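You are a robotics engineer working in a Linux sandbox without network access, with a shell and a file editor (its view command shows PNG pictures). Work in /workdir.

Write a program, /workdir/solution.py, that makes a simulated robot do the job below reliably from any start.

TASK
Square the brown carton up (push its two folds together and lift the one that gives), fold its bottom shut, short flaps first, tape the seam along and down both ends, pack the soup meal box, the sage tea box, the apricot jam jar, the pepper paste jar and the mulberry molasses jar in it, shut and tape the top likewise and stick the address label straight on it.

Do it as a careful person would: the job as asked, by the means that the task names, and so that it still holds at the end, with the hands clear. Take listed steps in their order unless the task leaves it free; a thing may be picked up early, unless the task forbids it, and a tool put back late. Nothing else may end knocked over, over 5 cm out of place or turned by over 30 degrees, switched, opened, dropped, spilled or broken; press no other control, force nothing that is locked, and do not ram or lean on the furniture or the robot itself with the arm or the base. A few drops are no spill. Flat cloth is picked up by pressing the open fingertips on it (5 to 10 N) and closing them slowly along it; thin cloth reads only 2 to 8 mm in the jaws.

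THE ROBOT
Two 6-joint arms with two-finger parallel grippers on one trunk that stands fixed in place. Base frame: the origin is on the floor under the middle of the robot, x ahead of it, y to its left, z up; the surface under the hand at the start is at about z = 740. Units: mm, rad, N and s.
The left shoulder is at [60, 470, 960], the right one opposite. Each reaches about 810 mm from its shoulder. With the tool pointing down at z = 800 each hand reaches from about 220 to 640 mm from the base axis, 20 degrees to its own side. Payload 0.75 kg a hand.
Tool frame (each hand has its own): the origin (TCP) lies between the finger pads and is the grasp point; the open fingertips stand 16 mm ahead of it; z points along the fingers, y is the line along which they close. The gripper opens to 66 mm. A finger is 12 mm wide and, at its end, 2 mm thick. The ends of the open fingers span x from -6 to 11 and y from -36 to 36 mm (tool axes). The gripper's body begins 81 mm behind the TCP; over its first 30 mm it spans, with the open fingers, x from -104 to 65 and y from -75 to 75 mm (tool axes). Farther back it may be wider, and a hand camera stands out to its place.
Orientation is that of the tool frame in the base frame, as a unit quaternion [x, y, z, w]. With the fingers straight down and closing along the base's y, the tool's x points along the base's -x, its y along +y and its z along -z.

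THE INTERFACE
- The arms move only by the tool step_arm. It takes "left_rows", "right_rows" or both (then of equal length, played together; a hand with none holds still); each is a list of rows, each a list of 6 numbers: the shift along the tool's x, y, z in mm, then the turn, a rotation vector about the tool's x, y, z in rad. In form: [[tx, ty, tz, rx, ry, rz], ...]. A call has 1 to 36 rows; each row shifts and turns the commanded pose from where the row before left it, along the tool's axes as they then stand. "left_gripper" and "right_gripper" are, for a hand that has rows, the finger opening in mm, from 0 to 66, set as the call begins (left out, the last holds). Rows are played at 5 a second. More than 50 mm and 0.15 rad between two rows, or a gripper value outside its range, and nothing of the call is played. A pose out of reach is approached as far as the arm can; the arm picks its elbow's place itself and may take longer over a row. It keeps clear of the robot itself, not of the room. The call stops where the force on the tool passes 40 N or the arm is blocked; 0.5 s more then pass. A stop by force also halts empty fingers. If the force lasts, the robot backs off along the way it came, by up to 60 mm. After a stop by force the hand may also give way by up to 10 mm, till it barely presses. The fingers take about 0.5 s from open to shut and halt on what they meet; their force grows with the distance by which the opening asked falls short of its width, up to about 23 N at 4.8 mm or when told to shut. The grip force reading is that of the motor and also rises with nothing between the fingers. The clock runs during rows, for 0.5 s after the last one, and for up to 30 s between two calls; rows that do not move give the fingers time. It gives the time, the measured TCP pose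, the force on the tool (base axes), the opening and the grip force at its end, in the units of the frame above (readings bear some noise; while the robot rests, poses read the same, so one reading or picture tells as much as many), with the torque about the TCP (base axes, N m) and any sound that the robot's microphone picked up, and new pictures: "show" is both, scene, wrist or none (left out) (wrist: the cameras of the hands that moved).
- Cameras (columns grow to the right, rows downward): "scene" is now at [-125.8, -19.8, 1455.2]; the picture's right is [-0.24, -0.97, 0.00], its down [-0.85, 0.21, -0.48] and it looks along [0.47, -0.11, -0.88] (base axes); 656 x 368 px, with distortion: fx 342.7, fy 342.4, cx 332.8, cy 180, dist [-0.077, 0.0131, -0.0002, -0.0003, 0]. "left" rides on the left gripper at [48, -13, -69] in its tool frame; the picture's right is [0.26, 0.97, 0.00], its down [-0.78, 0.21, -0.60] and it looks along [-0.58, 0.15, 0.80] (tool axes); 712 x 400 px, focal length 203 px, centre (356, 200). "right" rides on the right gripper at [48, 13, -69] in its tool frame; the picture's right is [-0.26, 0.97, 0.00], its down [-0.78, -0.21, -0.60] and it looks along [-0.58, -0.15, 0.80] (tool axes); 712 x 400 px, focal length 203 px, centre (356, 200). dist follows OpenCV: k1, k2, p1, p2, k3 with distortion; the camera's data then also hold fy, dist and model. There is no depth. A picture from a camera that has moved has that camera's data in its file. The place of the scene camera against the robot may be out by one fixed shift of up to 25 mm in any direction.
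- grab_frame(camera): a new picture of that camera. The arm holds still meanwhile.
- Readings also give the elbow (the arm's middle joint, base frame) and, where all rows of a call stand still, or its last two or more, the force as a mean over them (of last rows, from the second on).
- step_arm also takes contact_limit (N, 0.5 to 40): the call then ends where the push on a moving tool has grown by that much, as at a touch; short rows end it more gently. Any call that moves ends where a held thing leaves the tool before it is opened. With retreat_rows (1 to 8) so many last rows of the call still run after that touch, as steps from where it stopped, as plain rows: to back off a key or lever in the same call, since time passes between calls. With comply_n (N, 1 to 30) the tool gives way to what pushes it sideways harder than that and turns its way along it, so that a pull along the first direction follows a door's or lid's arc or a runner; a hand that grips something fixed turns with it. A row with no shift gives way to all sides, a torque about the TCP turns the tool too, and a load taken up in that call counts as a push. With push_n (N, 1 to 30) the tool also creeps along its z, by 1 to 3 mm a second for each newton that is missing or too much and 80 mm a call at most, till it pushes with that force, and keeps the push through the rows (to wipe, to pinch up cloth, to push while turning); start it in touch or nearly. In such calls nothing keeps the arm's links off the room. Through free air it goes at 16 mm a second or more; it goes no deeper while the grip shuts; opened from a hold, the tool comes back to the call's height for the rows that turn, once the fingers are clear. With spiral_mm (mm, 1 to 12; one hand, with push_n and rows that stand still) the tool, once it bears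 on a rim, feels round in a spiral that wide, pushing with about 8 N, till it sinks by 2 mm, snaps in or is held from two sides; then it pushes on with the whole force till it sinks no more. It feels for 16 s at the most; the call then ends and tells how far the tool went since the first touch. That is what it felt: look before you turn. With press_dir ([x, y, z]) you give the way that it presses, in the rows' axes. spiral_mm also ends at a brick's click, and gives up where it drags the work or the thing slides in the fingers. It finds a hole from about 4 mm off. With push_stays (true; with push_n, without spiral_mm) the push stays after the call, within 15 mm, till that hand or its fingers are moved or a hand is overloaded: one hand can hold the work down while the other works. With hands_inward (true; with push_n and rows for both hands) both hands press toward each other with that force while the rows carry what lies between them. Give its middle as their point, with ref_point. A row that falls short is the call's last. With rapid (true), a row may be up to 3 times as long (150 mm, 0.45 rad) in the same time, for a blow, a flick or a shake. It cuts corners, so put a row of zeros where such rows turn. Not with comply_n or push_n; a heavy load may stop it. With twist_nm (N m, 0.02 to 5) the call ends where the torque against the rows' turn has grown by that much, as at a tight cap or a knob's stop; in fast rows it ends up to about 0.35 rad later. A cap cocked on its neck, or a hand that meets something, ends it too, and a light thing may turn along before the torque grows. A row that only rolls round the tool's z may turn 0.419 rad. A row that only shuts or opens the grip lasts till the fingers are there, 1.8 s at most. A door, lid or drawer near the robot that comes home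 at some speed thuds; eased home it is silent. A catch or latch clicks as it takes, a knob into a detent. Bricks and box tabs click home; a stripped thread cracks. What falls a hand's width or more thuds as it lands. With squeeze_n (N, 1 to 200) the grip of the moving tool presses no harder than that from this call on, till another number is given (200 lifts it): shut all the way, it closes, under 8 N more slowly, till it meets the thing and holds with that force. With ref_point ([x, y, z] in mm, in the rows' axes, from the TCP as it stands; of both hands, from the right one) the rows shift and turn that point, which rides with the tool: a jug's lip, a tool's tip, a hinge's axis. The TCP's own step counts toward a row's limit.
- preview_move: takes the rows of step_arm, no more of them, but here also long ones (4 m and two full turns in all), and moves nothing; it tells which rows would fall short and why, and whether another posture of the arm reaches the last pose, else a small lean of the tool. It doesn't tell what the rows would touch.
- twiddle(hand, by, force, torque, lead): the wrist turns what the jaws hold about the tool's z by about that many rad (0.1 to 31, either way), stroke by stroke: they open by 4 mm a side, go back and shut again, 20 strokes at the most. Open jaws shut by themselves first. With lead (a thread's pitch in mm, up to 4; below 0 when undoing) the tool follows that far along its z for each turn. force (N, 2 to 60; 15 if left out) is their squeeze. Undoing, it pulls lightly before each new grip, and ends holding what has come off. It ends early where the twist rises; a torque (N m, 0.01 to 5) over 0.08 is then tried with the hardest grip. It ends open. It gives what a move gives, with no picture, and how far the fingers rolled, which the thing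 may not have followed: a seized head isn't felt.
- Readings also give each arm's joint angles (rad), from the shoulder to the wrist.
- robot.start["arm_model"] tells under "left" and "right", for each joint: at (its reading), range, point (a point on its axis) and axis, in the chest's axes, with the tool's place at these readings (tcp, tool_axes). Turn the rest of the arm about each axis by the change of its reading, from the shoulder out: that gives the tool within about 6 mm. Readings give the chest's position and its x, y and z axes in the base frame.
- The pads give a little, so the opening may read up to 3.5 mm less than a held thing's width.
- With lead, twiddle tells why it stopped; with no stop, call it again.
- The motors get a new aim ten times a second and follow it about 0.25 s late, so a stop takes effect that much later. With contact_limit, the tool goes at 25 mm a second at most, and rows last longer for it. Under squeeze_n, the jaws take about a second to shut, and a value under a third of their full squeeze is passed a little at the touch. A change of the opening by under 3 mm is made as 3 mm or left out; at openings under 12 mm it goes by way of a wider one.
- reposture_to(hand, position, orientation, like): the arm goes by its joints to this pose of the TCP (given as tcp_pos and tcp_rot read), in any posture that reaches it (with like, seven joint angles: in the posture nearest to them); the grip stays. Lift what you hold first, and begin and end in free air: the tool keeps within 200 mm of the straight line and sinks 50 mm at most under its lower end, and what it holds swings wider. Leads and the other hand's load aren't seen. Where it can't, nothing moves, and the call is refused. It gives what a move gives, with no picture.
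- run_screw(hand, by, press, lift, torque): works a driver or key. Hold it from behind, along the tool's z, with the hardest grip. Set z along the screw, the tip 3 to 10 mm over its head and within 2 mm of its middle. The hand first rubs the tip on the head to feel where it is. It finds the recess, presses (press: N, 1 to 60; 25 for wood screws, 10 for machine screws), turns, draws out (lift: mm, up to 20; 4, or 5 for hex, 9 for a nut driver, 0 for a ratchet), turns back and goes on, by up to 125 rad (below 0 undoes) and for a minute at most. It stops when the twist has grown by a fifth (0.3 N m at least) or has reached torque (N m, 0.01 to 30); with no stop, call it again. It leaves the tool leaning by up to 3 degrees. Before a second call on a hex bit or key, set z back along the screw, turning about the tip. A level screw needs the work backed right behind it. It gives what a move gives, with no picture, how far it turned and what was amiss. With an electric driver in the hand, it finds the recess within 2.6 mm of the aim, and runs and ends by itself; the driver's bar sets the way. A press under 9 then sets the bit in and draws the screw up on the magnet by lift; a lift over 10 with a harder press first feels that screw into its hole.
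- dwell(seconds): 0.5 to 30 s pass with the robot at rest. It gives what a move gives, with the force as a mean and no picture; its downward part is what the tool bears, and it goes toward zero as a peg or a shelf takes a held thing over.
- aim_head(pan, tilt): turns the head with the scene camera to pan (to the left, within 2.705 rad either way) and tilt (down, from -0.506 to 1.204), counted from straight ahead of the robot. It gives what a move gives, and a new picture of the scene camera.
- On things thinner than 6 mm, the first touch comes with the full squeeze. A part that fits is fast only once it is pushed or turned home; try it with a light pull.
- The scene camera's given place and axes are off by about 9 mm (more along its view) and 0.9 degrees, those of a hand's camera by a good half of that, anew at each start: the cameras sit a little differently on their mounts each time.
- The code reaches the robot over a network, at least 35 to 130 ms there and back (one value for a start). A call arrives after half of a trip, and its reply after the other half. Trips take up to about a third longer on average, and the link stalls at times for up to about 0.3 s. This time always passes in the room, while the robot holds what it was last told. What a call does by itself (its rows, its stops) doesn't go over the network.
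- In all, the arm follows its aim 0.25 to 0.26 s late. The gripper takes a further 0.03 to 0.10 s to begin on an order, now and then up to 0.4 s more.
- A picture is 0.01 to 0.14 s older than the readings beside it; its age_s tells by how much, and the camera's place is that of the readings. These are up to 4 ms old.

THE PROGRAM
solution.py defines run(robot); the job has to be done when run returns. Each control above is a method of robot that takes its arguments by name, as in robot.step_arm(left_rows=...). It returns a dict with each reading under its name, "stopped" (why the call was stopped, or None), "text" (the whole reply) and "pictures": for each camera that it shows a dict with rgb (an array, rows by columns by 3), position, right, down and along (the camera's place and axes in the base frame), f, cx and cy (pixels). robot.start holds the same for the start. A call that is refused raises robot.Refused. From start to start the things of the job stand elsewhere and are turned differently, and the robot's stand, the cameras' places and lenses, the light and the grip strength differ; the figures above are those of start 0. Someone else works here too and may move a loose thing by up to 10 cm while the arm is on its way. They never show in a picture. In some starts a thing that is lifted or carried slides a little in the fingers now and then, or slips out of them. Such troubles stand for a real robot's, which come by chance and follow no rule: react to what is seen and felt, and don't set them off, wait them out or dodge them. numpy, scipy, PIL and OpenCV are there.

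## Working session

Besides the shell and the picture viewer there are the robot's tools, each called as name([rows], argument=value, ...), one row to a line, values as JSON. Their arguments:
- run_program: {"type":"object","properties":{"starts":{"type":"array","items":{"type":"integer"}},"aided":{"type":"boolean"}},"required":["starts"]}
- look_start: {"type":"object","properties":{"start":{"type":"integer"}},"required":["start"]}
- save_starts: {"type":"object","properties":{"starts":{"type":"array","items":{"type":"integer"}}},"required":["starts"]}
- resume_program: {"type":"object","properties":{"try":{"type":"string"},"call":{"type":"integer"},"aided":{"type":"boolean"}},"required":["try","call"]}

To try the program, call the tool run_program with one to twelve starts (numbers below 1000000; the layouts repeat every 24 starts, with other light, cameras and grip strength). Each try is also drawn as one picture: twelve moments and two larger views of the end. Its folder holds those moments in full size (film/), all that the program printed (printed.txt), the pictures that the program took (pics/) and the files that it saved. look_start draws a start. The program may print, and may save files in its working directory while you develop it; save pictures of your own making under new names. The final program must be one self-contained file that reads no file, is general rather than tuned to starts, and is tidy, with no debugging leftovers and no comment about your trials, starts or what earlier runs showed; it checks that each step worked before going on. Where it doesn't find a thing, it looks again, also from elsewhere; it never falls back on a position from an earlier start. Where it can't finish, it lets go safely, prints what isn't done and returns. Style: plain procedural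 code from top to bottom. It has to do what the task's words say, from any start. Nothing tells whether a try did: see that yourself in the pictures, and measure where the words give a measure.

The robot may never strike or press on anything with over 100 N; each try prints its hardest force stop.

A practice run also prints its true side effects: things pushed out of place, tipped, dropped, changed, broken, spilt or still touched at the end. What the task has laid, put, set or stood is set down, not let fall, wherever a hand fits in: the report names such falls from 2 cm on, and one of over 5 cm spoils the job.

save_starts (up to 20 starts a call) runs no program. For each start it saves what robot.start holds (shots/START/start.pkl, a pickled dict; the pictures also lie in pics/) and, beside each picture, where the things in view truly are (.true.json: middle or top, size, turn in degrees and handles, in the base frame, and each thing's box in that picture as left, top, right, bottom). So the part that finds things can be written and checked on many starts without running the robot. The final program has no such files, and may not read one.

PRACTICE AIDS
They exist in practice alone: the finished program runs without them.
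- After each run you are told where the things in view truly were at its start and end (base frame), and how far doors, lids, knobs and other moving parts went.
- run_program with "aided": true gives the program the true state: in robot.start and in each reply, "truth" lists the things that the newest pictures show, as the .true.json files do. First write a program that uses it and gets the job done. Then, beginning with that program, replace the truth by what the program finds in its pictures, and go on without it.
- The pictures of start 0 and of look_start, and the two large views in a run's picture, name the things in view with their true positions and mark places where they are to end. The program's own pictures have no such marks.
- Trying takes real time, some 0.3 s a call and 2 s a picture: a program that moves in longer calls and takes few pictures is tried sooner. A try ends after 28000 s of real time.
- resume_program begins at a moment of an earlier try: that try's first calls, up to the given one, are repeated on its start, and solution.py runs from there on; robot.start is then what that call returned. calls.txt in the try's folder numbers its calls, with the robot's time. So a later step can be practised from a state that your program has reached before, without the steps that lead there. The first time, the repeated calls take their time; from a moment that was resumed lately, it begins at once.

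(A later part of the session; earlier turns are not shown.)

View /workdir/tmp/m.png

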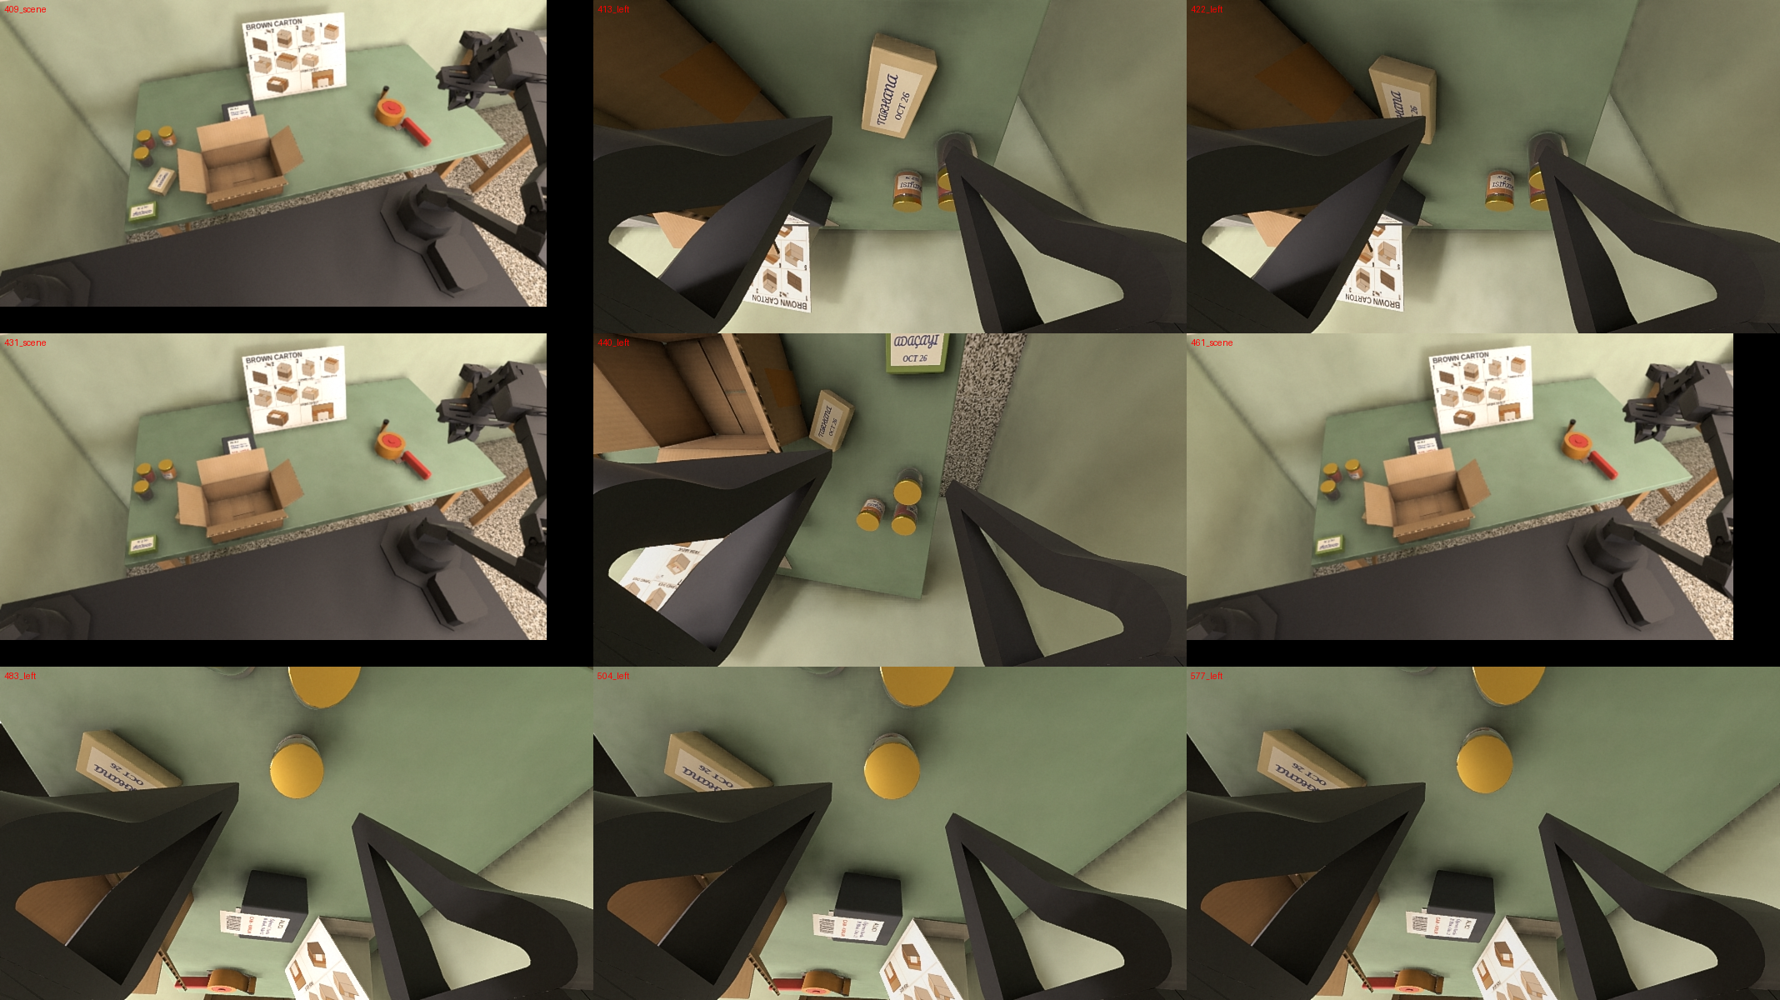

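```bash
cd /workdir && cat src/z_run.py && cat src/c_survey.py && grep -n "def " src/a_base.py src/b_see.py src/d_carton.py
```

```text
# ---------------------------------------------------------------- the job

def start_up(robot):
    state.robot, state.reply, state.places, state.gains = robot, robot.start, {}, {}
    state.sounds = ''
    state.things = {'unknown': block((450, 0), 0, (250, 900), TABLE + 80), 'stand': block((100, 0), 0, (100, 700), 835)}
    state.errors = {'scene': np.zeros(7), 'left': np.zeros(12), 'right': np.zeros(12)}
    state.aim, state.order, state.senses, state.trim, state.load = {}, {}, {}, {}, {}
    for hand in SIDE:
        state.aim[hand], state.order[hand], state.load[hand] = pose_now(hand), pose_reading(hand), NO_LOAD
        state.senses[hand], state.trim[hand] = np.zeros(6), np.zeros(6)


def get_ready():
    park('left', 'right')
    call('aim_head', pan=-0.25, tilt=0.93)


def stand_bottom_up():
    stand_up(BOTTOM_RIM, max(345, state.table_front + 92), -198)


def stand_top_up():
    stand_up(TOP_RIM, np.clip(state.table_front + 90, 348, 366), -26)


def let_go():
    """Put down what the hands hold and take them clear."""
    for hand in SIDE:
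        with contextlib.suppress(Trouble, state.robot.Refused):
            if state.load[hand][0] == GUN_WEIGHT:
                go(hand, raised(pose_now(hand), np.clip(1150 - pose_now(hand)[0][2], 0, 120)), step=15)
                put_gun_back()
        with contextlib.suppress(Trouble, state.robot.Refused):
            if state.load[hand][0]:
                go(hand, raised(pose_now(hand), TABLE + 20 - pose_now(hand)[0][2]), step=5, contact_limit=8)
        state.load[hand] = NO_LOAD
        call('step_arm', **{hand + '_rows': [[0] * 6] * 3 + [[0, 0, -20, 0, 0, 0]] * 4, hand + '_gripper': 66})


# What a step is there for, the step, and its arguments.
JOB = [
    ('find the things', get_ready), ('find the things', calibrate), ('find the things', survey),
    ('make room for the carton', clear_goods),
    ('square the carton up', square_up), ('square the carton up', stand_bottom_up),
    ('fold the bottom shut', fold_shut, BOTTOM_RIM), ('tape the bottom', tape, BOTTOM_RIM),
    ('turn the carton over', turn_over), ('turn the carton over', stand_top_up), ('spread the top flaps', spread_flaps),
    *((f'pack the {name}', pack, name) for name in GOODS),
    ('shut the top', slide_carton, ['left'], TOP_RIM, -180, SPREAD), ('shut the top', fold_shut, TOP_RIM),
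    ('tape the top', tape, TOP_RIM), ('stick the label on', stick_label)]


def run(robot):
    start_up(robot)
    for done, (_, step, *arguments) in enumerate(JOB):
        try:
            step(*arguments)
        except Exception as trouble:  # whatever it is, the hands must let go safely
            let_go()
            print(f'Stopped: {trouble}. Not done:', ', '.join(dict.fromkeys(aim for aim, *_ in JOB[done:])) + '.')
            return
    print('The carton is taped at both ends, packed and labelled.')


# ---------------------------------------------------------------- survey and calibration

# The flat carton about the middle of its lower long wall; its folds lie at y = 110 and y = -260.
FLAT = np.concatenate([prism(oblong((-127.5, 127.5), (-108, 111), TABLE + 1), 3.5),
                       prism(oblong((-127.5, 127.5), (-261, -42), TABLE + 9.5), 3.5),
                       [oblong((-124, 124), (-42, 111), TABLE + 9) + np.outer((3, 3, -2.5, -2.5), (0, 0, 1))],
                       [oblong((-124, 124), (-261, -108), TABLE + 4) + np.outer((3.5, 3.5, -3, -3), (0, 0, 1))]])
# The red parts of the lying tape gun about the middle of its handle.
GUN = np.concatenate([prism(oblong((-64, 65), (-12.5, 8.5), TABLE + 16), 27.5),
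                      prism(circle(36, TABLE + 52.5) + vec(126, 25, 0), 3)])
LABEL = np.array([oblong((-57.5, 57.5), (-38.5, 38.5), TABLE + 75)])
LID = prism(circle(26, TABLE + 50), 11)
GOODS = {'soup meal box': (52, 85, 28), 'sage tea box': (50, 80, 26), 'apricot jam jar': (52, 52, 61),
         'pepper paste jar': (52, 52, 61), 'mulberry molasses jar': (52, 52, 61)}
BOXES, JARS = list(GOODS)[:2], list(GOODS)[2:]


def shape_of(name):
    """The faces and the colour by which a thing is measured."""
    if name in JARS:
        return LID, GOLD
    if name in GOODS:
        width, length, height = GOODS[name]
        box = prism(oblong((-width / 2, width / 2), (-length / 2, length / 2), TABLE), height)
        return box, SAGE if 'tea' in name else CREAM
    return {'flat carton': (FLAT, CARD), 'tape gun': (GUN, RED), 'label': (LABEL, PAPER)}[name]


def measure(view, name, guess):
    """x, y and yaw of a thing that is roughly at guess; None if its outline is not there."""
    faces, colour = shape_of(name)
    place, share = fit(lambda f: [(view, placed(faces, *f), colour)], guess, (12, 12, 0.1 if name in JARS else 8),
                       (5, 4, 3) if view.shot.name == 'scene' and name in GOODS else (14, 7, 3))
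    return place if share > 0.3 else None


def find_flat_carton(view):
    places, rgb = plan(view, TABLE + 8)
    (x, y, yaw), score = best_place(places, shows(rgb, CARD), (254, 372), range(-60, 61, 5))
    return measure(view, 'flat carton', (x - 75 * sin(yaw), y + 75 * cos(yaw), yaw)) if score > 0.4 else None


def find_gun(view):
    places, rgb = plan(view, TABLE + 40)
    guess, score = best_place(places, shows(rgb, RED), (130, 26), range(-60, 61, 5))
    return measure(view, 'tape gun', guess) if score > 0.4 else None


def find_label(view):
    places, rgb = plan(view, TABLE + 75, (560, 80), (160, 300))
    paper = cv2.morphologyEx(np.uint8(shows(rgb, PAPER)), cv2.MORPH_CLOSE, np.ones((7, 7)))
    guess, score = best_place(places, paper - 1.0 * shows(rgb, BLACK), (114, 76), range(-60, 61, 5))
    return measure(view, 'label', guess) if score > 0.7 else None


def find_leaflet(view):
    """The room behind the foot of the stand-up leaflet."""
    places, rgb = plan(view, TABLE, (720, -130), (190, 600))
    paper = cv2.morphologyEx(np.uint8(shows(rgb, PAPER)), cv2.MORPH_CLOSE, np.ones((9, 25))) > 0
    foot = paper[10:] & ~paper[:-10] & np.roll(paper, -30, 0)[10:]
    (x, y, yaw), _ = best_place(places[10:], foot, (20, 280), range(-40, 41, 4))
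    return block((x + 60 * cos(yaw), y + 60 * sin(yaw)), yaw, (70, 165), TABLE + 230)


def find_table(view):
    """The x of the table's front edge and the y of its left edge."""
    places, rgb = plan(view, TABLE - 25, (300, -100), (150, 350))  # the head sees the top's front face too
    front = places[np.argmax(shows(rgb, GREEN).mean(1) > 0.25), 0, 0]
    places, rgb = plan(view, TABLE, (550, 440), (220, 220))
    green = rgb[..., 1] / (rgb[..., 0] + 1)
    return front, places[0, 3 + np.argmax(np.median(green[:, :-6] - green[:, 6:], axis=0)), 1]


def find_good(view, name, near=None, but=()):
    """x, y and yaw of a box, or of any jar, that stands on the table outside the blocks in but; or None."""
    size = GOODS[name]
    level = TABLE + (size[2] - 2 if name in JARS else size[2] / 2 + 4)
    places, rgb = plan(view, level, *([(450, 190), (220, 370)] if near is None else [near[:2], (140, 140)]))
    if name in JARS:
        worth = 1.0 * shows(rgb, GOLD)
    else:
        sage = shows(rgb, SAGE)
        by_sage = cv2.blur(np.float32(sage), (23, 23)) > 0.07
        worth = 1.0 * (sage | shows(rgb, CREAM) | shows(rgb, WHITE)) * (by_sage if 'tea' in name else ~by_sage)
    worth[(places[..., 0] < state.table_front - 5) | (places[..., 1] > state.table_left + 10)] = 0
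    for thing in but:
        worth[beside(places, thing) < 0] = 0
    for _ in range(3):
        guess, score = best_place(places, worth, size[:2], [0] if name in JARS else range(-90, 90, 10))
        place = measure(view, name, guess) if score > 0.35 else None
        if place is not None:
            return place
        worth[np.linalg.norm(places[..., :2] - guess[:2], axis=-1) < 35] = 0
    return None


def jar_tint(view, place):
    """How much redder and yellower than grey the filling of a jar is."""
    toward = heading(view.position[:2] - place[:2])
    spots = [[vec(*place[:2], TABLE + z) + 25 * rot_z(toward + a)[:, 0] for a in range(-60, 61, 8)] for z in range(8, 44, 3)]
    red, green, blue = colours(view, project(view, np.array(spots))).reshape(-1, 3).T
    tints = np.column_stack([red - green, green - blue]) / (red + green + blue + 20)[:, None]
    return tints[np.argsort(tints @ vec(1, -0.6))[-15:]].mean(0)


def note_place(name, place):
    """Enter where a thing stands, and the room that it takes."""
    state.places[name] = x, y, yaw = place = vec(*place)
    if name in GOODS:
        state.things[name] = block(place, yaw, vec(*GOODS[name][:2]) / 2, TABLE + GOODS[name][2])
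    else:
        middle, half, top = {'flat carton': ((0, -75), (128, 187), 8), 'tape gun': ((90, 17), (155, 63), 58),
                             'label': ((15, 0), (72, 60), 76)}[name]
        state.things[name] = block(placed(vec(*middle, 0), x, y, yaw), yaw, half, TABLE + top)


def views_from_elsewhere():
    """A picture from the head, and then more from other places for as long as they are asked for."""
    yield look()
    for pan, tilt in ((0.1, 0.9), (-0.55, 0.9), (-0.25, 0.93)):
        call('aim_head', pan=pan, tilt=tilt)
        yield look()
    for hand, y in (('left', 250), ('left', 20), ('right', -450)):
        travel(hand, looking(hand, vec(340, y + 60 * SIDE[hand], 1060), vec(460, y, TABLE), vec(1, 0, 0)))
        view = look(hand)
        park(hand)
        yield view


def find_anywhere(name, finder):
    """Look from one place after another till a thing is found."""
    for view in views_from_elsewhere():
        place = finder(view)
        if place is not None:
            note_place(name, place)
            return place
    raise Trouble(f'the {name} is nowhere to be seen')


def survey():
    """Find the carton, the gun, the label and the goods."""
    finders = {'flat carton': find_flat_carton, 'tape gun': find_gun, 'label': find_label}
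    for view in views_from_elsewhere():
        if 'leaflet' not in state.things:
            state.things['leaflet'] = find_leaflet(view)
            state.table_front, state.table_left = find_table(view)
        for name in [*finders, *JARS, 'sage tea box', 'soup meal box']:
            if name not in state.places:
                known = [thing for other, thing in state.things.items() if other != 'unknown']
                place = finders[name](view) if name in finders else find_good(view, name, but=known)
                if place is not None:
                    note_place(name, place)
        missing = [name for name in [*finders, *GOODS] if name not in state.places]
        if not missing:
            break
    else:
        raise Trouble(f'the {missing[0]} is nowhere to be seen')
    del state.things['unknown']
    state.gun_home = state.places['tape gun']
    jars = sorted((state.places[name] for name in JARS), key=lambda place: jar_tint(view, place)[0])
    jars[1:] = sorted(jars[1:], key=lambda place: heading(jar_tint(view, place)))
    for name, place in zip(reversed(JARS), jars):
        note_place(name, place)


def viewpoints(hand, target, count):
    """Postures that show the target to a hand's camera and differ as much as they can."""
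    choices = []
    for x, y, z, up in itertools.product(range(230, 500, 60), range(-560, 261, 80), (930, 1000, 1070), range(0, 360, 45)):
        distance = np.linalg.norm(vec(x, y, z) - target)
        if distance < min(2 * (z - TABLE), 420 + 40 * SIDE[hand]):
            pose = looking(hand, vec(x, y, z), target, rot_z(up)[:, 0])
            joints, points = inverse(hand, pose), hull(pose)
            if (joint_room(joints) > 0.25 and joints[4] > 0.4 and abs(joints[3]) < 1.5
                    and points[:, 2].min() > TABLE + 140 and 150 < points[:, 0].min() and points[:, 0].max() < 560):
                choices.append(joints)
    chosen = choices[:1]
    while len(chosen) < count:
        gaps = np.linalg.norm((np.array(choices)[:, None] - chosen) * vec(2, 2, 2, 1.5, 2, 0.7), axis=2)
        chosen.append(choices[gaps.min(1).argmax()])
    return sorted(chosen, key=lambda joints: joints[5])


def calibrate():
    """Work out how the arms' readings and the cameras' given places are off, from views of the flat carton."""
    for view in views_from_elsewhere():
        place = find_flat_carton(view)
        if place is None:
            continue
        shots = [view.shot]
        for hand in SIDE:
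            for joints in viewpoints(hand, placed(vec(0, -75, TABLE), *place), 7):
                travel(hand, forward(hand, joints))
                shots.append(look(hand).shot)
            park(hand)
        if fit_errors(shots, place):
            state.aim = {hand: pose_now(hand) for hand in SIDE}
            return
    raise Trouble('the flat carton is nowhere to be seen')


def fit_errors(shots, place):
    """Adjust the joints' zeros and the cameras' mounts till all pictures agree on the flat carton; tells if they do."""
    def model(figures):
        state.errors = dict(zip(('scene', 'left', 'right'), np.split(figures[3:], (7, 19))))
        return [(camera(shot), placed(FLAT, *figures[:3]), CARD) for shot in shots]

    arm = (0.02, 0.015, 0.015, 0.05, 0.035, 0.035, 4, 4, 5, 0.006, 0.006, 0.006)
    figures, share = fit(model, (*place, *np.zeros(31)), (25, 25, 3, 10, 10, 12, 0.01, 0.01, 0.01, 0.015, *arm, *arm),
                         (36, 20, 10, 5, 3, 3))
    note('calibration', share)
    model(figures * (share > 0.6))
    return share > 0.6
src/a_base.py:40:def vec(*values):
src/a_base.py:44:def unit(v):
src/a_base.py:48:def sin(angle):
src/a_base.py:52:def cos(angle):
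src/a_base.py:56:def heading(v):
src/a_base.py:60:def wrap(angle, period=360):
src/a_base.py:64:def rot_x(angle):
src/a_base.py:69:def rot_y(angle):
src/a_base.py:74:def rot_z(angle):
src/a_base.py:79:def turn_of(matrix):
src/a_base.py:83:def matrix_of(turn):
src/a_base.py:87:def facing(yaw, pitch=0, roll=0):
src/a_base.py:92:def tip_at(point, axes, tip=TIP):
src/a_base.py:97:def shifted(pose, by):
src/a_base.py:101:def raised(pose, height):
src/a_base.py:105:def backed(pose, by):
src/a_base.py:109:def between(a, b, part):
src/a_base.py:115:def shoulder(hand):
src/a_base.py:119:def forward(hand, joints):
src/a_base.py:129:def inverse(hand, pose, near=None):
src/a_base.py:149:def joint_room(joints):
src/a_base.py:156:def reachable(hand, poses, near=None, room=0.1):
src/a_base.py:168:def joint_readings(hand):
src/a_base.py:172:def joints_now(hand):
src/a_base.py:176:def pose_now(hand):
src/a_base.py:180:def pose_reading(hand):
src/a_base.py:184:def opening(hand):
src/a_base.py:188:def levers(hand, joints, *points):
src/a_base.py:190:    def places(trial):
src/a_base.py:197:def pressing(hand, pose, force, point=TIP):
src/a_base.py:205:def order_for(hand, joints, senses):
src/a_base.py:214:def hull(pose, width=66):
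src/a_base.py:226:def block(middle, yaw, half, top):
src/a_base.py:231:def beside(points, thing):
src/a_base.py:236:def gap(points, thing):
src/a_base.py:240:def clearance(points, but=()):
src/a_base.py:247:def call(control, **arguments):
src/a_base.py:255:def lay_out(ways, step, turn):
src/a_base.py:267:def orders_for(hand, path):
src/a_base.py:279:def move(ways, step=30, turn=0.09, wait=0, grip=None, **options):
src/a_base.py:311:def note_stop(hand, orders, lead, reply):
src/a_base.py:323:def go(hand, way, **options):
src/a_base.py:327:def nudge(hand, by, **options):
src/a_base.py:331:def set_grip(hand, width, **options):
src/a_base.py:335:def touch_down(hand, pose, force=6):
src/a_base.py:345:def settle(hand, within=2):
src/a_base.py:356:def swing(hand, joints, halvings=3):
src/a_base.py:374:def travel(hand, pose, near=None):
src/a_base.py:385:    def room(route):
src/a_base.py:394:def park(*hands):
src/b_see.py:9:def camera(shot):
src/b_see.py:22:def look(name='scene'):
src/b_see.py:40:def restore_red(rgb):
src/b_see.py:48:def table_colour(view):
src/b_see.py:56:def bulge(view, flat):
src/b_see.py:61:def project(view, points):
src/b_see.py:67:def on_level(view, pixels, height):
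src/b_see.py:76:def colours(view, pixels):
src/b_see.py:81:def looking(hand, eye, target, up):
src/b_see.py:94:def paint(red=(-1, 1), blue=(-1, 1), bright=(0, 9999), contrast=(1, 1, 1)):
src/b_see.py:114:def shows(rgb, colour):
src/b_see.py:120:def plan(view, height, middle=(450, -130), reach=(300, 680)):
src/b_see.py:127:def best_place(places, worth, size, yaws):
src/b_see.py:143:def oblong(x, y, z):
src/b_see.py:148:def prism(base, height):
src/b_see.py:155:def circle(radius, z):
src/b_see.py:159:def placed(faces, x, y, yaw=0):
src/b_see.py:163:def silhouette(view, faces, scale=1):
src/b_see.py:170:def outline(view, faces):
src/b_see.py:191:def find_edges(view, faces, colour, reach):
src/b_see.py:211:def fit(model, guess, spread, reaches):
src/b_see.py:221:        def misses(trial):
src/d_carton.py:10:def carton_faces(rim, upper, lower, skew):
src/d_carton.py:26:def match_carton(view, faces, guess):
src/d_carton.py:40:def note_carton(top, spread=0):
src/d_carton.py:44:def locate_carton(rim, upper=OPEN, lower=None, loose=3):
src/d_carton.py:46:    def model(figures):
```

```bash
cd /workdir && cat src/a_base.py | sed -n 1,40p && sed -n 210,420p src/a_base.py && cat src/d_carton.py && cat dev/harness.py tmp/whole.py mk lg
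```

```text
"""Square up a flat carton, tape its bottom, pack it, tape its top and label it.

Units are mm and N; angles are in degrees, except for joints and rows. A pose is a pair of
position and rotation matrix in the base frame. The joint readings are calibrated against the
cameras first, and all poses in this file are true poses.
"""
import contextlib
import itertools
import re
from types import SimpleNamespace

import cv2
import numpy as np
from scipy import ndimage
from scipy.spatial.transform import Rotation

SIDE = {'left': 1, 'right': -1}
TABLE = 740

UPPER_ARM, FOREARM, HAND, CRANK = 305.9, 300.0, 199.7, 0.1974
JOINT_RANGE = np.array([[-3.054, 3.054], [-1.815, 1.222], [0.035, 3.106],
                        [-3.054, 3.054], [-1.832, 2.199], [-3.054, 3.054]])
STIFFNESS = np.array([85, 230, 190, 45, 120, 20.0])  # N m per rad
# How far the joints sag for each metre of the wrist's and the tool's lever, and how far they trail unloaded (rad).
WRIST_SAG = np.array([0, 0.0354, 0.0246, 0, 0, 0])
TOOL_SAG = np.array([0, 0.0106, 0.0026, 0.044, 0.033, 0])
PLAY = np.array([0.005, 0.0032, 0.0055, 0.0031, 0.0021, 0.0069])
TIP = 0, 0, 16
NO_LOAD = 0, (0, 0, 0)  # a weight, and where it hangs in the tool

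state = SimpleNamespace()


class Trouble(Exception):
    """A step did not work."""


# ---------------------------------------------------------------- geometry

def vec(*values):


# ---------------------------------------------------------------- keeping clear

def hull(pose, width=66):
    """Points on the outside of a hand."""
    half = width / 2
    points = [(x * (6 + 24 * t), y * (half + 3 + 29 * t), 16 - 82 * t)
              for t in np.linspace(0, 1, 5) for x in (-1, 0, 1) for y in (-1, 1)]
    points += itertools.product((-22, 22), range(-75, 76, 25), (-81, -110))
    points += [(x, y, z) for x, z in ((45, -66), (68, -78), (72, -105)) for y in (-35, 0, 35)]
    points += itertools.product((-60, -104), (-15, 15), (-86, -125))
    points += itertools.product((-40, 40), (-40, 40), (-150, -200, -240))
    return pose[0] + np.array(points) @ pose[1].T


def block(middle, yaw, half, top):
    """An upright block on the table."""
    return SimpleNamespace(middle=vec(*middle[:2], 0), yaw=yaw, half=vec(*half), top=top)


def beside(points, thing):
    """How far points lie from a block, seen from above."""
    return (np.abs((points - thing.middle) @ rot_z(thing.yaw))[..., :2] - thing.half).max(-1)


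def gap(points, thing):
    return np.maximum(beside(points, thing), points[:, 2] - thing.top).min()


def clearance(points, but=()):
    """The least distance of these points from the known things."""
    return min(gap(points, thing) for name, thing in state.things.items() if name not in but)


# ---------------------------------------------------------------- moving

def call(control, **arguments):
    reply = getattr(state.robot, control)(**arguments)
    if 'time_s' in reply:
        state.reply = reply
        state.sounds += ' '.join(re.findall(r'heard: (.*)', reply['text'])) + ' '
    return reply


def lay_out(ways, step, turn):
    """Cut the ways of both hands into poses that lie one row apart."""
    paths = {hand: [state.aim[hand]] for hand in ways}
    for ends in zip(*ways.values()):
        legs = [(paths[hand][-1], end) for hand, end in zip(ways, ends)]
        rows = max(max(np.linalg.norm(b[0] - a[0]) / step, np.linalg.norm(turn_of(a[1].T @ b[1])) / turn)
                   for a, b in legs)
        for hand, (a, b) in zip(ways, legs):
            paths[hand] += [between(a, b, part) for part in np.linspace(0, 1, int(rows) + 2)[1:]]
    return paths


def orders_for(hand, path):
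    """For each pose of a path: the pose to ask for, and the senses in which the joints turn there."""
    joints, orders = inverse(hand, path[0], joints_now(hand)), [(state.order[hand], state.senses[hand])]
    for pose in path[1:]:
        before, joints = joints, inverse(hand, pose, joints)
        if joints is None or joint_room(joints - state.errors[hand][:6]) < 0.02:
            raise Trouble(f'a place is out of the {hand} arm\'s reach')
        senses = np.clip(orders[-1][1] + (joints - (joints if before is None else before)) / 0.002, -1, 1)
        orders.append((forward(hand, order_for(hand, joints, senses)), senses))
    return orders


def move(ways, step=30, turn=0.09, wait=0, grip=None, **options):
    """Move hands through poses ({hand: pose or list of poses}); tells why it stopped, if it did."""
    ways = {hand: [way] if isinstance(way, tuple) else list(way) for hand, way in ways.items()}
    paths = {hand: path + path[-1:] * wait for hand, path in lay_out(ways, step, turn).items()}
    orders = {hand: orders_for(hand, path) for hand, path in paths.items()}
    rows = {hand: np.array([np.r_[a[1].T @ (b[0] - a[0]), turn_of(a[1].T @ b[1])]
                            for (a, _), (b, _) in itertools.pairwise(orders[hand])]) for hand in ways}
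    if (np.linalg.norm(np.vstack(list(rows.values())).reshape(-1, 2, 3), axis=2) > (49, 0.148)).any():
        if step < 2:
            raise Trouble('a way leads through a kink of the arm')
        return move(ways, step / 2, turn / 2, wait, grip, **options)
    for hand in ways if grip is not None else ():
        options[hand + '_gripper'] = grip
    count = len(next(iter(paths.values()))) - 1
    for first in range(0, count, 36):
        last = min(first + 36, count)
        options.update({hand + '_rows': rows[hand][first:last].tolist() for hand in ways})
        leads = {hand: state.order[hand][0] - pose_reading(hand)[0] for hand in ways}
        reply = call('step_arm', **options)
        for hand in ways:
            state.aim[hand], (state.order[hand], state.senses[hand]) = paths[hand][last], orders[hand][last]
            if reply['stopped']:
                note_stop(hand, orders[hand][first:last + 1], leads[hand], reply)
        if reply['stopped']:
            if 'left the tool' not in reply['stopped'] or any(state.load[hand][0] for hand in ways):
                return reply['stopped']
            # A flap has slipped from between empty fingers: go on with the rest of the way.
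            done = min(count, first + int(re.search(r'in row (\d+)', reply['text']).group(1)) + 1)
            return move({hand: path[done:] for hand, path in paths.items()}, step * 1.01, turn * 1.01)
    return None


def note_stop(hand, orders, lead, reply):
    """Work out where the robot's command, which began a call with this lead on the tool, lies after a stop."""
    state.aim[hand], state.order[hand] = pose_now(hand), forward(hand, order_for(hand, joints_now(hand), 0))
    row = re.search(r'in row (\d+)', reply['text'])
    if row:
        k = min(int(row.group(1)), len(orders) - 1)
        (a, _), (b, state.senses[hand]) = orders[k - 1], orders[k]
        if 'on the row\'s line' in reply['text']:
            along = b[0] - a[0]
            state.order[hand] = between(a, b, (pose_reading(hand)[0] + lead - a[0]) @ along / max(along @ along, 1e-6))


def go(hand, way, **options):
    return move({hand: way}, **options)


def nudge(hand, by, **options):
    return go(hand, shifted(state.aim[hand], vec(*by)), **options)


def set_grip(hand, width, **options):
    return go(hand, state.aim[hand], grip=width, wait=3, **options)


def touch_down(hand, pose, force=6):
    """Lower a hand onto what lies under it at about this pose; tells how much higher that was."""
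    go(hand, raised(pose, 22), step=15)
    settle(hand)
    go(hand, raised(pose, 12), step=4)
    if not go(hand, raised(pose, -25), step=3, contact_limit=force):
        raise Trouble(f'the {hand} hand found nothing to bear on')
    return pose_now(hand)[0][2] - pose[0][2]


def settle(hand, within=2):
    """In free air, work off what the arm still lags behind its aim."""
    for _ in range(3):
        if np.abs(state.aim[hand][0] - pose_now(hand)[0]).max() < within:
            break
        short = inverse(hand, state.aim[hand], joints_now(hand)) - joints_now(hand)
        state.trim[hand] = state.trim[hand] + np.clip(short, -0.02, 0.02) * (short * state.senses[hand] > 0)
        state.senses[hand] = np.where(np.abs(short) > 0.002, np.sign(short), state.senses[hand])
        go(hand, state.aim[hand], wait=1)


def swing(hand, joints, halvings=3):
    """Go to these joint angles, all joints together."""
    state.trim[hand] = np.zeros(6)
    senses = np.sign(joints - joints_now(hand))
    order = np.clip(order_for(hand, joints, senses), *JOINT_RANGE.T)
    position, axes = forward(hand, order)
    try:
        call('reposture_to', hand=hand, position=position.tolist(), like=np.insert(order, 2, 0).tolist(),
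             orientation=Rotation.from_matrix(axes).as_quat().tolist())
        state.aim[hand], state.order[hand], state.senses[hand] = forward(hand, joints), (position, axes), senses
    except state.robot.Refused:
        if halvings:
            swing(hand, (joints_now(hand) + joints) / 2, halvings - 1)
            swing(hand, joints, halvings - 1)
        elif go(hand, forward(hand, joints), step=10):
            raise Trouble(f'the {hand} arm finds no way') from None


def travel(hand, pose, near=None):
    """Take an empty hand to a pose, over whatever stands in between."""
    start, end = joints_now(hand), inverse(hand, pose, near)
    if end is None or joint_room(end - state.errors[hand][:6]) < 0.01:
        raise Trouble(f'a place is out of the {hand} arm\'s reach')
    wanted = min(30, *(clearance(hull(forward(hand, joints))) - 5 for joints in (start, end)))
    routes = [[start, end]]
    for lift in (0.15, 0.3, 0.5, 0.7):
        up = vec(0, -lift, 0, 0, 0, 0)
        routes += [[start, (start + end) / 2 + up, end], [start, start + up, end + up, end]]

    def room(route):
        return min(clearance(hull(forward(hand, a + part * (b - a))))
                   for a, b in itertools.pairwise(route) for part in np.linspace(0, 1, 16))

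    route = next((route for route in routes if room(route) >= wanted), None) or max(routes, key=room)
    for joints in route[1:]:
        swing(hand, joints)


def park(*hands):
    """Take hands out of the scene camera's view of the table."""
    for hand in hands:
        travel(hand, (vec(230, 540 * SIDE[hand], 1080), facing(20 * SIDE[hand], 15)))


# ---------------------------------------------------------------- seeing the open carton

BOTTOM_RIM, TOP_RIM = TABLE + 177, TABLE + 101  # the long flaps' hinges when that end is up
OPEN, SHUT = vec(0, 0, 0, 0), vec(90, 90, 90, 90)  # angles of the near, left, far and right flap
LYING = None


def carton_faces(rim, upper, lower, skew):
    """The standing carton with these flap angles at its ends or, with no rim, the carton on its side."""
    ring = np.array([(x * cos(skew), y + x * sin(skew), 0) for x, y in ((-78, -113), (-78, 113), (78, 113), (78, -113))])
    faces = []
    for k, (a, b) in enumerate(zip(ring, np.roll(ring, -1, 0))):
        along, hinge = unit(b - a), vec(0, 0, 47 if k % 2 else 50.5)
        faces.append((a - hinge, b - hinge, b + hinge, a + hinge))
        for sign, angle in ((1, upper[k]), (-1, lower[k])):
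            flap = 77 * (sin(angle) * np.cross(along, vec(0, 0, 1)) + vec(0, 0, sign * cos(angle)))
            c, d = a + 4 * along + sign * hinge, b - 4 * along + sign * hinge
            faces.append((c, d, d + flap, c + flap))
    if rim is LYING:
        return np.array(faces) @ rot_y(-90).T + vec(0, 78 * sin(skew), TABLE + 78.5 * cos(skew))
    return np.array(faces) + vec(0, 0, rim - 50.5)


def match_carton(view, faces, guess):
    """Roughly where near guess these faces best cover cardboard and leave the table free."""
    rgb = view.shot.rgb
    worth = np.float32(shows(rgb, CARD) | shows(rgb, TAPE)) - np.float32(shows(rgb, GREEN))
    middle, best = vec(*guess[:2], faces[..., 2].mean()), (-np.inf, guess)
    for turn in range(-30, 31, 10):
        cover = np.float32(silhouette(view, placed(faces, *guess[:2], guess[2] + turn)))
        score = cv2.matchTemplate(np.pad(worth, 70), cover, cv2.TM_CCORR) / np.sqrt(cover.sum()) - 0.05 * abs(turn)
        shift = vec(*np.unravel_index(score.argmax(), score.shape))[::-1] - 70
        if score.max() > best[0]:
            best = score.max(), vec(*on_level(view, project(view, middle) + shift, middle[2])[:2], guess[2] + turn)
    return best[1]


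def note_carton(top, spread=0):
    state.things['carton'] = block(state.carton, state.carton[2], (80 + spread, 115 + spread), top)


def locate_carton(rim, upper=OPEN, lower=None, loose=3):
    """Measure the carton's place; tells its skew and the angles of its upper flaps, which may be loose degrees off."""
    def model(figures):
        return [(view, placed(carton_faces(rim, figures[4:], lower, figures[3]), *figures[:3]), CARD_IN_ANY_LIGHT)]

    lower = (SHUT if rim == TOP_RIM else OPEN) if lower is None else lower
    for view in views_from_elsewhere():
        guess = match_carton(view, carton_faces(rim, upper, lower, 0), state.carton)
        figures, share = max((fit(model, (*guess, 0, *upper), (15, 15, 8, 15 if rim is LYING else 3, *[loose] * 4), reaches)
                              for reaches in ((16, 9, 5, 3), (7, 5, 3))), key=lambda result: result[1])
        note('      share %.2f' % share)
        if share > (0.5 if view.shot.name == 'scene' else 0.75):
            state.carton = figures[:3]
            faces = carton_faces(rim, figures[4:], lower, figures[3]).reshape(-1, 3)
            low, high = faces.min(0), faces.max(0)
            state.things['carton'] = block(placed((low + high) / 2, *state.carton), figures[2], (high - low)[:2] / 2, high[2])
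            return figures[3], figures[4:]
    raise Trouble('the carton is not as it should be')
"""development only: loads src/*.py as one module, logs, checkpoints"""
import sys,glob,os,pickle,json,types,time,traceback,re
import numpy as np, cv2
np.set_printoptions(precision=1,suppress=True,linewidth=220)
def build():
    s=''.join(open(f).read() for f in sorted(glob.glob('/workdir/src/*.py')))
    return re.sub(r'(?m)^ *note\(.*\n','',s.replace('; peek()',''))
m=types.ModuleType('main'); sys.modules['main']=m
for f in sorted(glob.glob('/workdir/src/*.py')): exec(compile(open(f).read(),f,'exec'),m.__dict__)
from main import *
D=types.SimpleNamespace(marks=[],n=0,truth={},fresh=[],verbose=False,log=None)
def T(n): return D.truth[n]
def C(n): return vec(*D.truth[n]['centre'])
def tsum():
    out=[]
    for t in D.fresh:
        n=t['name'].replace('brown carton','C')
        if 'moves' in t:
            if abs(t['now'])>1.5: out.append(n[2:].replace('bottom flap','B').replace('top flap','T').replace(' ','').replace('wall','W').replace('front','f').replace('back','b').replace('left','l').replace('right','r')+'%d'%t['now'])
        elif n=='C': out.append('C%s y%d t%d'%([int(x) for x in t['centre']],t['yaw'],t['tilt']))
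    return ' '.join(sorted(out))
def say(*a):
    print(*a); D.log.write(' '.join(map(str,a))+'\n')
def note(*a): D.log.write(' '.join(map(str,a))+'\n')
class Proxy:
    def __init__(s,r): s.r=r; s.start=r.start; s.Refused=r.Refused
    def __getattr__(s,name):
        def f(**k):
            who=[x.name for x in traceback.extract_stack()[:-1] if '/src/' in x.filename and x.name not in('call','move','go','<lambda>')]
            D.n+=1
            try: r=getattr(s.r,name)(**k)
            except s.r.Refused as e: D.n-=1; note('#%d REFUSED'%D.n,who,str(e)[:200]); raise
            if r.get('truth') is not None and r.get('pictures'):
                D.fresh=r['truth']; D.truth.update({t['name']:t for t in r['truth']})
            rd=r if 'time_s' in r else state.reply
            for c,p in (r.get('pictures') or {}).items():
                cv2.imwrite(f'im/{D.n:03d}{c[0]}.png',p['rgb'][:,:,::-1])
                pickle.dump(dict(data={a:b for a,b in p.items() if a!='rgb'},read={a:b for a,b in rd.items() if a not in('pictures','truth','arm_model')},truth=r.get('truth'),known=dict(D.truth),errors=state.errors,things=state.things,gains=state.gains),open(f'im/{D.n:03d}{c[0]}.pkl','wb'))
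            line='#%d %s'%(D.n,'.'.join(who[-2:]) or name)
            for h in SIDE:
                if h+'_rows' in k or k.get('hand')==h:
                    p=forward(h,np.delete(rd[h+'_joint angles'],2)+state.errors[h][:6])[0]
                    line+=' %s%s F%s w%.0f'%(h[0],p.round().astype(int),np.round(rd[h+'_ft_force']).astype(int),rd[h+'_gripper_width'])
            line+=''.join(' '+l for l in r['text'].split('\n') if l.startswith('heard'))
            if r.get('stopped'): line+=' STOP '+str(r['stopped'])[:70]
            if r.get('pictures'): line+=' '+tsum()
            odd=r.get('stopped') and 'as much as was asked' not in r['text']
            (say if odd or (D.verbose and name!='dwell') else note)(line)
            return r
        return f
def checkpoint(name):
    d={k:v for k,v in vars(state).items() if k not in('robot','reply')}
    pickle.dump(dict(state=d,n=D.n,truth=D.truth,t=state.reply['time_s'],q=np.r_[joint_readings('left'),joint_readings('right')]),open('st/%04d.pkl'%D.n,'wb'))
    note('== %s: call %d'%(name,D.n)); D.marks.append('%s %d'%(name,D.n))
def START(robot): return os.path.basename(os.getcwd()).split('_')[-1]
def begin(robot,verbose=False):
    os.makedirs('im',exist_ok=True); os.makedirs('st',exist_ok=True); D.log=open('log.txt','w',buffering=1); D.verbose=verbose
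    m.start_up(Proxy(robot)); D.n=0
    D.truth={t['name']:t for t in robot.start.get('truth') or []}
    if robot.start['time_s']>0:
        q=np.r_[joint_readings('left'),joint_readings('right')]
        for f in sorted(glob.glob('/workdir/runs/*/st/*.pkl'),reverse=True):
            if int(f.split('/')[3][:3])<79: continue
            s=pickle.load(open(f,'rb'))
            if abs(s['t']-robot.start['time_s'])<4 and ('_'+START(robot)+'/') in f and np.abs(s['q']-q).max()<0.06 and s.get('start',START(robot))==START(robot):
                vars(state).update(s['state']); D.n=s['n']; D.truth=s['truth']
                L=[l.split() for l in open(f.split('/st/')[0]+'/calls.txt') if l[0].isdigit()]
                D.n=int(min(L,key=lambda l:abs(float(l[1])-robot.start['time_s'])+0.001*abs(int(l[0])-s['n']))[0]); return
        raise SystemExit('no checkpoint %s %s %s'%(robot.start['time_s'],q.round(2).tolist(),os.getcwd()))
def steps(*fs):
    for f in fs:
        f,*a=f if isinstance(f,tuple) else (f,)
        t=time.process_time()
        try: f(*a)
        except Exception as e:
            say('FAILED',f.__name__,repr(e),[(x.name,x.lineno) for x in traceback.extract_tb(e.__traceback__)][1:]); checkpoint('failed'); look(); return False
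        checkpoint(f.__name__)
    return True
def away():
    state.robot.r.aim_head(pan=2.6,tilt=-0.4)
def load(f):
    """offline: a saved picture as a view"""
    d=pickle.load(open(f[:-4]+'.pkl','rb')); name={'s':'scene','l':'left','r':'right'}[f[-5]]
    class R:
        def grab_frame(s,camera): return dict(d['read'],pictures={name:dict(d['data'],rgb=cv2.imread(f)[:,:,::-1])})
        def dwell(s,**k): return d['read']
    state.sounds=''; state.robot=R(); state.reply=d['read']; state.errors=d['errors']; state.things=d['things']; D.truth=d['known']; D.fresh=d['truth'] or []
    if d.get('gains'): state.gains=dict(d['gains'])
    elif getattr(D,'dir',None)!=os.path.dirname(f): state.gains={}
    D.dir=os.path.dirname(f)
    return look(name)
def bgr(v): return np.uint8(np.clip(v.shot.rgb[:,:,::-1],0,255)).copy()
def sheet(ims,cols,scale=1,name='/workdir/tmp/m.png'):
    ims=[cv2.resize(i,None,fx=scale,fy=scale,interpolation=cv2.INTER_AREA if scale<1 else cv2.INTER_CUBIC) for i in ims]
    H,Wd=max(i.shape[0] for i in ims),max(i.shape[1] for i in ims); ims=[np.pad(i,((0,H-i.shape[0]),(0,Wd-i.shape[1]),(0,0))) for i in ims]
    ims+=[ims[0]*0]*(-len(ims)%cols); cv2.imwrite(name,np.vstack([np.hstack(ims[i:i+cols]) for i in range(0,len(ims),cols)]))
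def dots(im,v,P,col=(0,255,255),s=1):
    for u in project(v,np.reshape(P,(-1,3)))*s:
        if 0<=u[0]<im.shape[1] and 0<=u[1]<im.shape[0]: im[int(u[1]),int(u[0])]=col
def pics(run,pat='*'): return sorted(glob.glob('/workdir/runs/%s/im/%s.png'%(run,pat)))
def terr():
    """errors of the noted places against the truth"""
    out=[]
    for n,p in state.places.items():
        k={'flat carton':'brown carton','tape gun':'red tape gun','label':'address label'}.get(n,n)
        if k not in D.truth: continue
        t=T(k); c=vec(*(t['handles'][0] if 'gun' in k else t['centre'])); e=p[:2]-c[:2]
        a=wrap(p[2]-t['yaw']-(90 if n in('flat carton','label') else 0),180)
        out.append('%s(%.0f,%.0f%s)'%(n[:4],*e,'' if 'jar' in n else ',%.0f'%a))
    return ' '.join(out)

_move=m.move
def _logged(ways,*a,**k):
    r=_move(ways,*a,**k)
    note('      lag',*[(pose_now(h)[0]-state.aim[h][0]).round().astype(int) for h in ways])
    if getattr(D,'trace',None): D.trace(ways)
    return r
m.move=move=_logged

def cerr():
    """the noted carton place against the truth"""
    F={t['name'][13:]:t for t in D.fresh if t['name'].startswith('brown carton ')}
    if 'inside' in F and D.truth['brown carton'] in D.fresh:
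        t=D.truth['brown carton']; c=vec(*(F['inside']['top'] if t['tilt']>45 else t['centre']))
        return 'cerr %s'%np.round([*(state.carton[:2]-c[:2]),wrap(state.carton[2]-t['yaw']-90,180)],1)
    return 'cerr ?'
_locate=m.locate_carton
def _loc(*a,**k):
    r=_locate(*a,**k); note('      carton',state.carton.round(),'skew %.0f'%r[0],r[1].round(),cerr()); return r
m.locate_carton=locate_carton=_loc

def gun_truth():
    """gun frame at the handle's middle, in the tool, from the truth"""
    t=T('red tape gun'); p,R=pose_now('right')
    hc=R.T@(vec(*t['handles'][0])-p); d=unit(R.T@(vec(*t['centre'])-vec(*t['handles'][0])))
    y=vec(0,1,0); z=unit(np.cross(d,y)); n=np.cross(z,d); a=np.arctan2(17,90.7)
    x=d*np.cos(a)-n*np.sin(a); G=np.column_stack([x,np.cross(z,x),z])
    return hc,G
def gun_say():
    if not any(t['name']=='red tape gun' for t in D.fresh): return 'no gun'
    h,G=gun_truth(); return 'gun %s pitch %.1f give %.1f roller %s'%(h.round(1),np.degrees(np.arctan2(G[0,0],G[2,0])),np.degrees(np.arcsin(G[1,0])),(h+G@ROLLER).round())

def true_carton():
    F={t['name'][13:]:t for t in D.truth.values() if t['name'].startswith('brown carton ')}
    t=T('brown carton'); yaw=wrap(t['yaw']+90,180); c=vec(*t['centre'][:2],0)
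    return vec(*(c+np.sign(state.carton[0]-c[0])*rot_z(yaw)@vec(77,0,0))[:2],yaw)
def gun_trace(rim,both=False):
    def f(ways):
        if len(ways)<2: return
        heard=[l for l in state.reply['text'].split('\n') if l.startswith('heard')]; w=opening('right'); rp=state.reply
        look(); fr=D.fresh
        out='#%d %s'%(D.n,' '.join(heard)[7:])
        if any(t['name']=='red tape gun' for t in D.fresh):
            c=true_carton(); h,G=gun_truth(); p,R=pose_now('right'); Z=rot_z(c[2]); o=Z.T@(p+R@(h+G@ROLLER)-vec(*c[:2],rim)); a=(Z.T@R@G)[:,0]
            gs=gun_seat(*state.gun); e=Z.T@(p+R@(gs[0]+gs[1]@ROLLER)-vec(*state.carton[:2],rim)); e[0]-=state.seam_ahead
            out+=' u%.0f z%.0f x%.0f (thinks %.0f) lean%.0f tilt%.0f give%.0f pitch%.0f'%(-o[1],o[2],o[0],e[0],np.degrees(np.arctan2(a[1],-a[2])),np.degrees(np.arcsin(a[0])),-np.degrees(np.arcsin(G[1,0])),np.degrees(np.arctan2(G[0,0],G[2,0])))
        say(out,' '.join(x for x in tsum().split() if x[:2] in('bB','bT')))
        if both: look('right')
    D.trace=f

m.note=note
m.peek=lambda: look() if D.truth and getattr(D,'peek',True) else None
def FROM(name='get_ready',to=None):
    J=[tuple(j[1:]) for j in m.JOB]; names=[f[0].__name__+''.join('_%s'%str(a)[:4] for a in f[1:2]) for f in J]
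    return J[names.index(name):names.index(to)+1 if to else None]
def adopt(robot,f,n):
    """begin from a moment with no checkpoint, with the state of checkpoint f"""
    os.makedirs('im',exist_ok=True); os.makedirs('st',exist_ok=True); D.log=open('log.txt','w',buffering=1)
    m.start_up(Proxy(robot)); s=pickle.load(open(f,'rb')); vars(state).update(s['state']); D.n=n; D.truth=s['truth']
    for h in SIDE: state.aim[h]=pose_now(h); state.order[h]=forward(h,order_for(h,joints_now(h),0))
import sys; sys.path.insert(0,'/workdir/dev')
from harness import *
def run(robot):
    begin(robot); steps(*FROM()); say(*D.marks)
#!/bin/bash
python3 -c "import sys; sys.path.insert(0,'dev'); import harness; open('solution.py','w').write(harness.build())"; cp solution.py tmp/solution_v$1.py; python3 dev/lint.py; python3 -m py_compile solution.py; date
#!/bin/bash
# lg run [from-mark [to-mark]]: part of a run's log, lags joined to their lines
f=$(ls -d /workdir/runs/$1*|head -1)/log.txt
if [ -z "$2" ]; then cat $f; else sed -n "/== $2/,/== ${3:-zzzz}/p" $f; fi | sed -z 's/\n      lag/ lag/g; s/  */ /g; s/\[ /[/g; s/STOP stopped in row/STOP/g; s/ (\(left\|right\) hand): the force on the tool changed by as[a-z ]*/ touch /g; s/\n#[0-9]* [a-z_.<>]*look C/ => C/g' | grep -v "look$\|travel.swing\|set_grip\|settle" | sed 's/^\(#[0-9]*\) [a-z_]*\./\1 /' | sed "s/ [blr]W[0-9]*//g" | cut -c1-${W:-190}
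```

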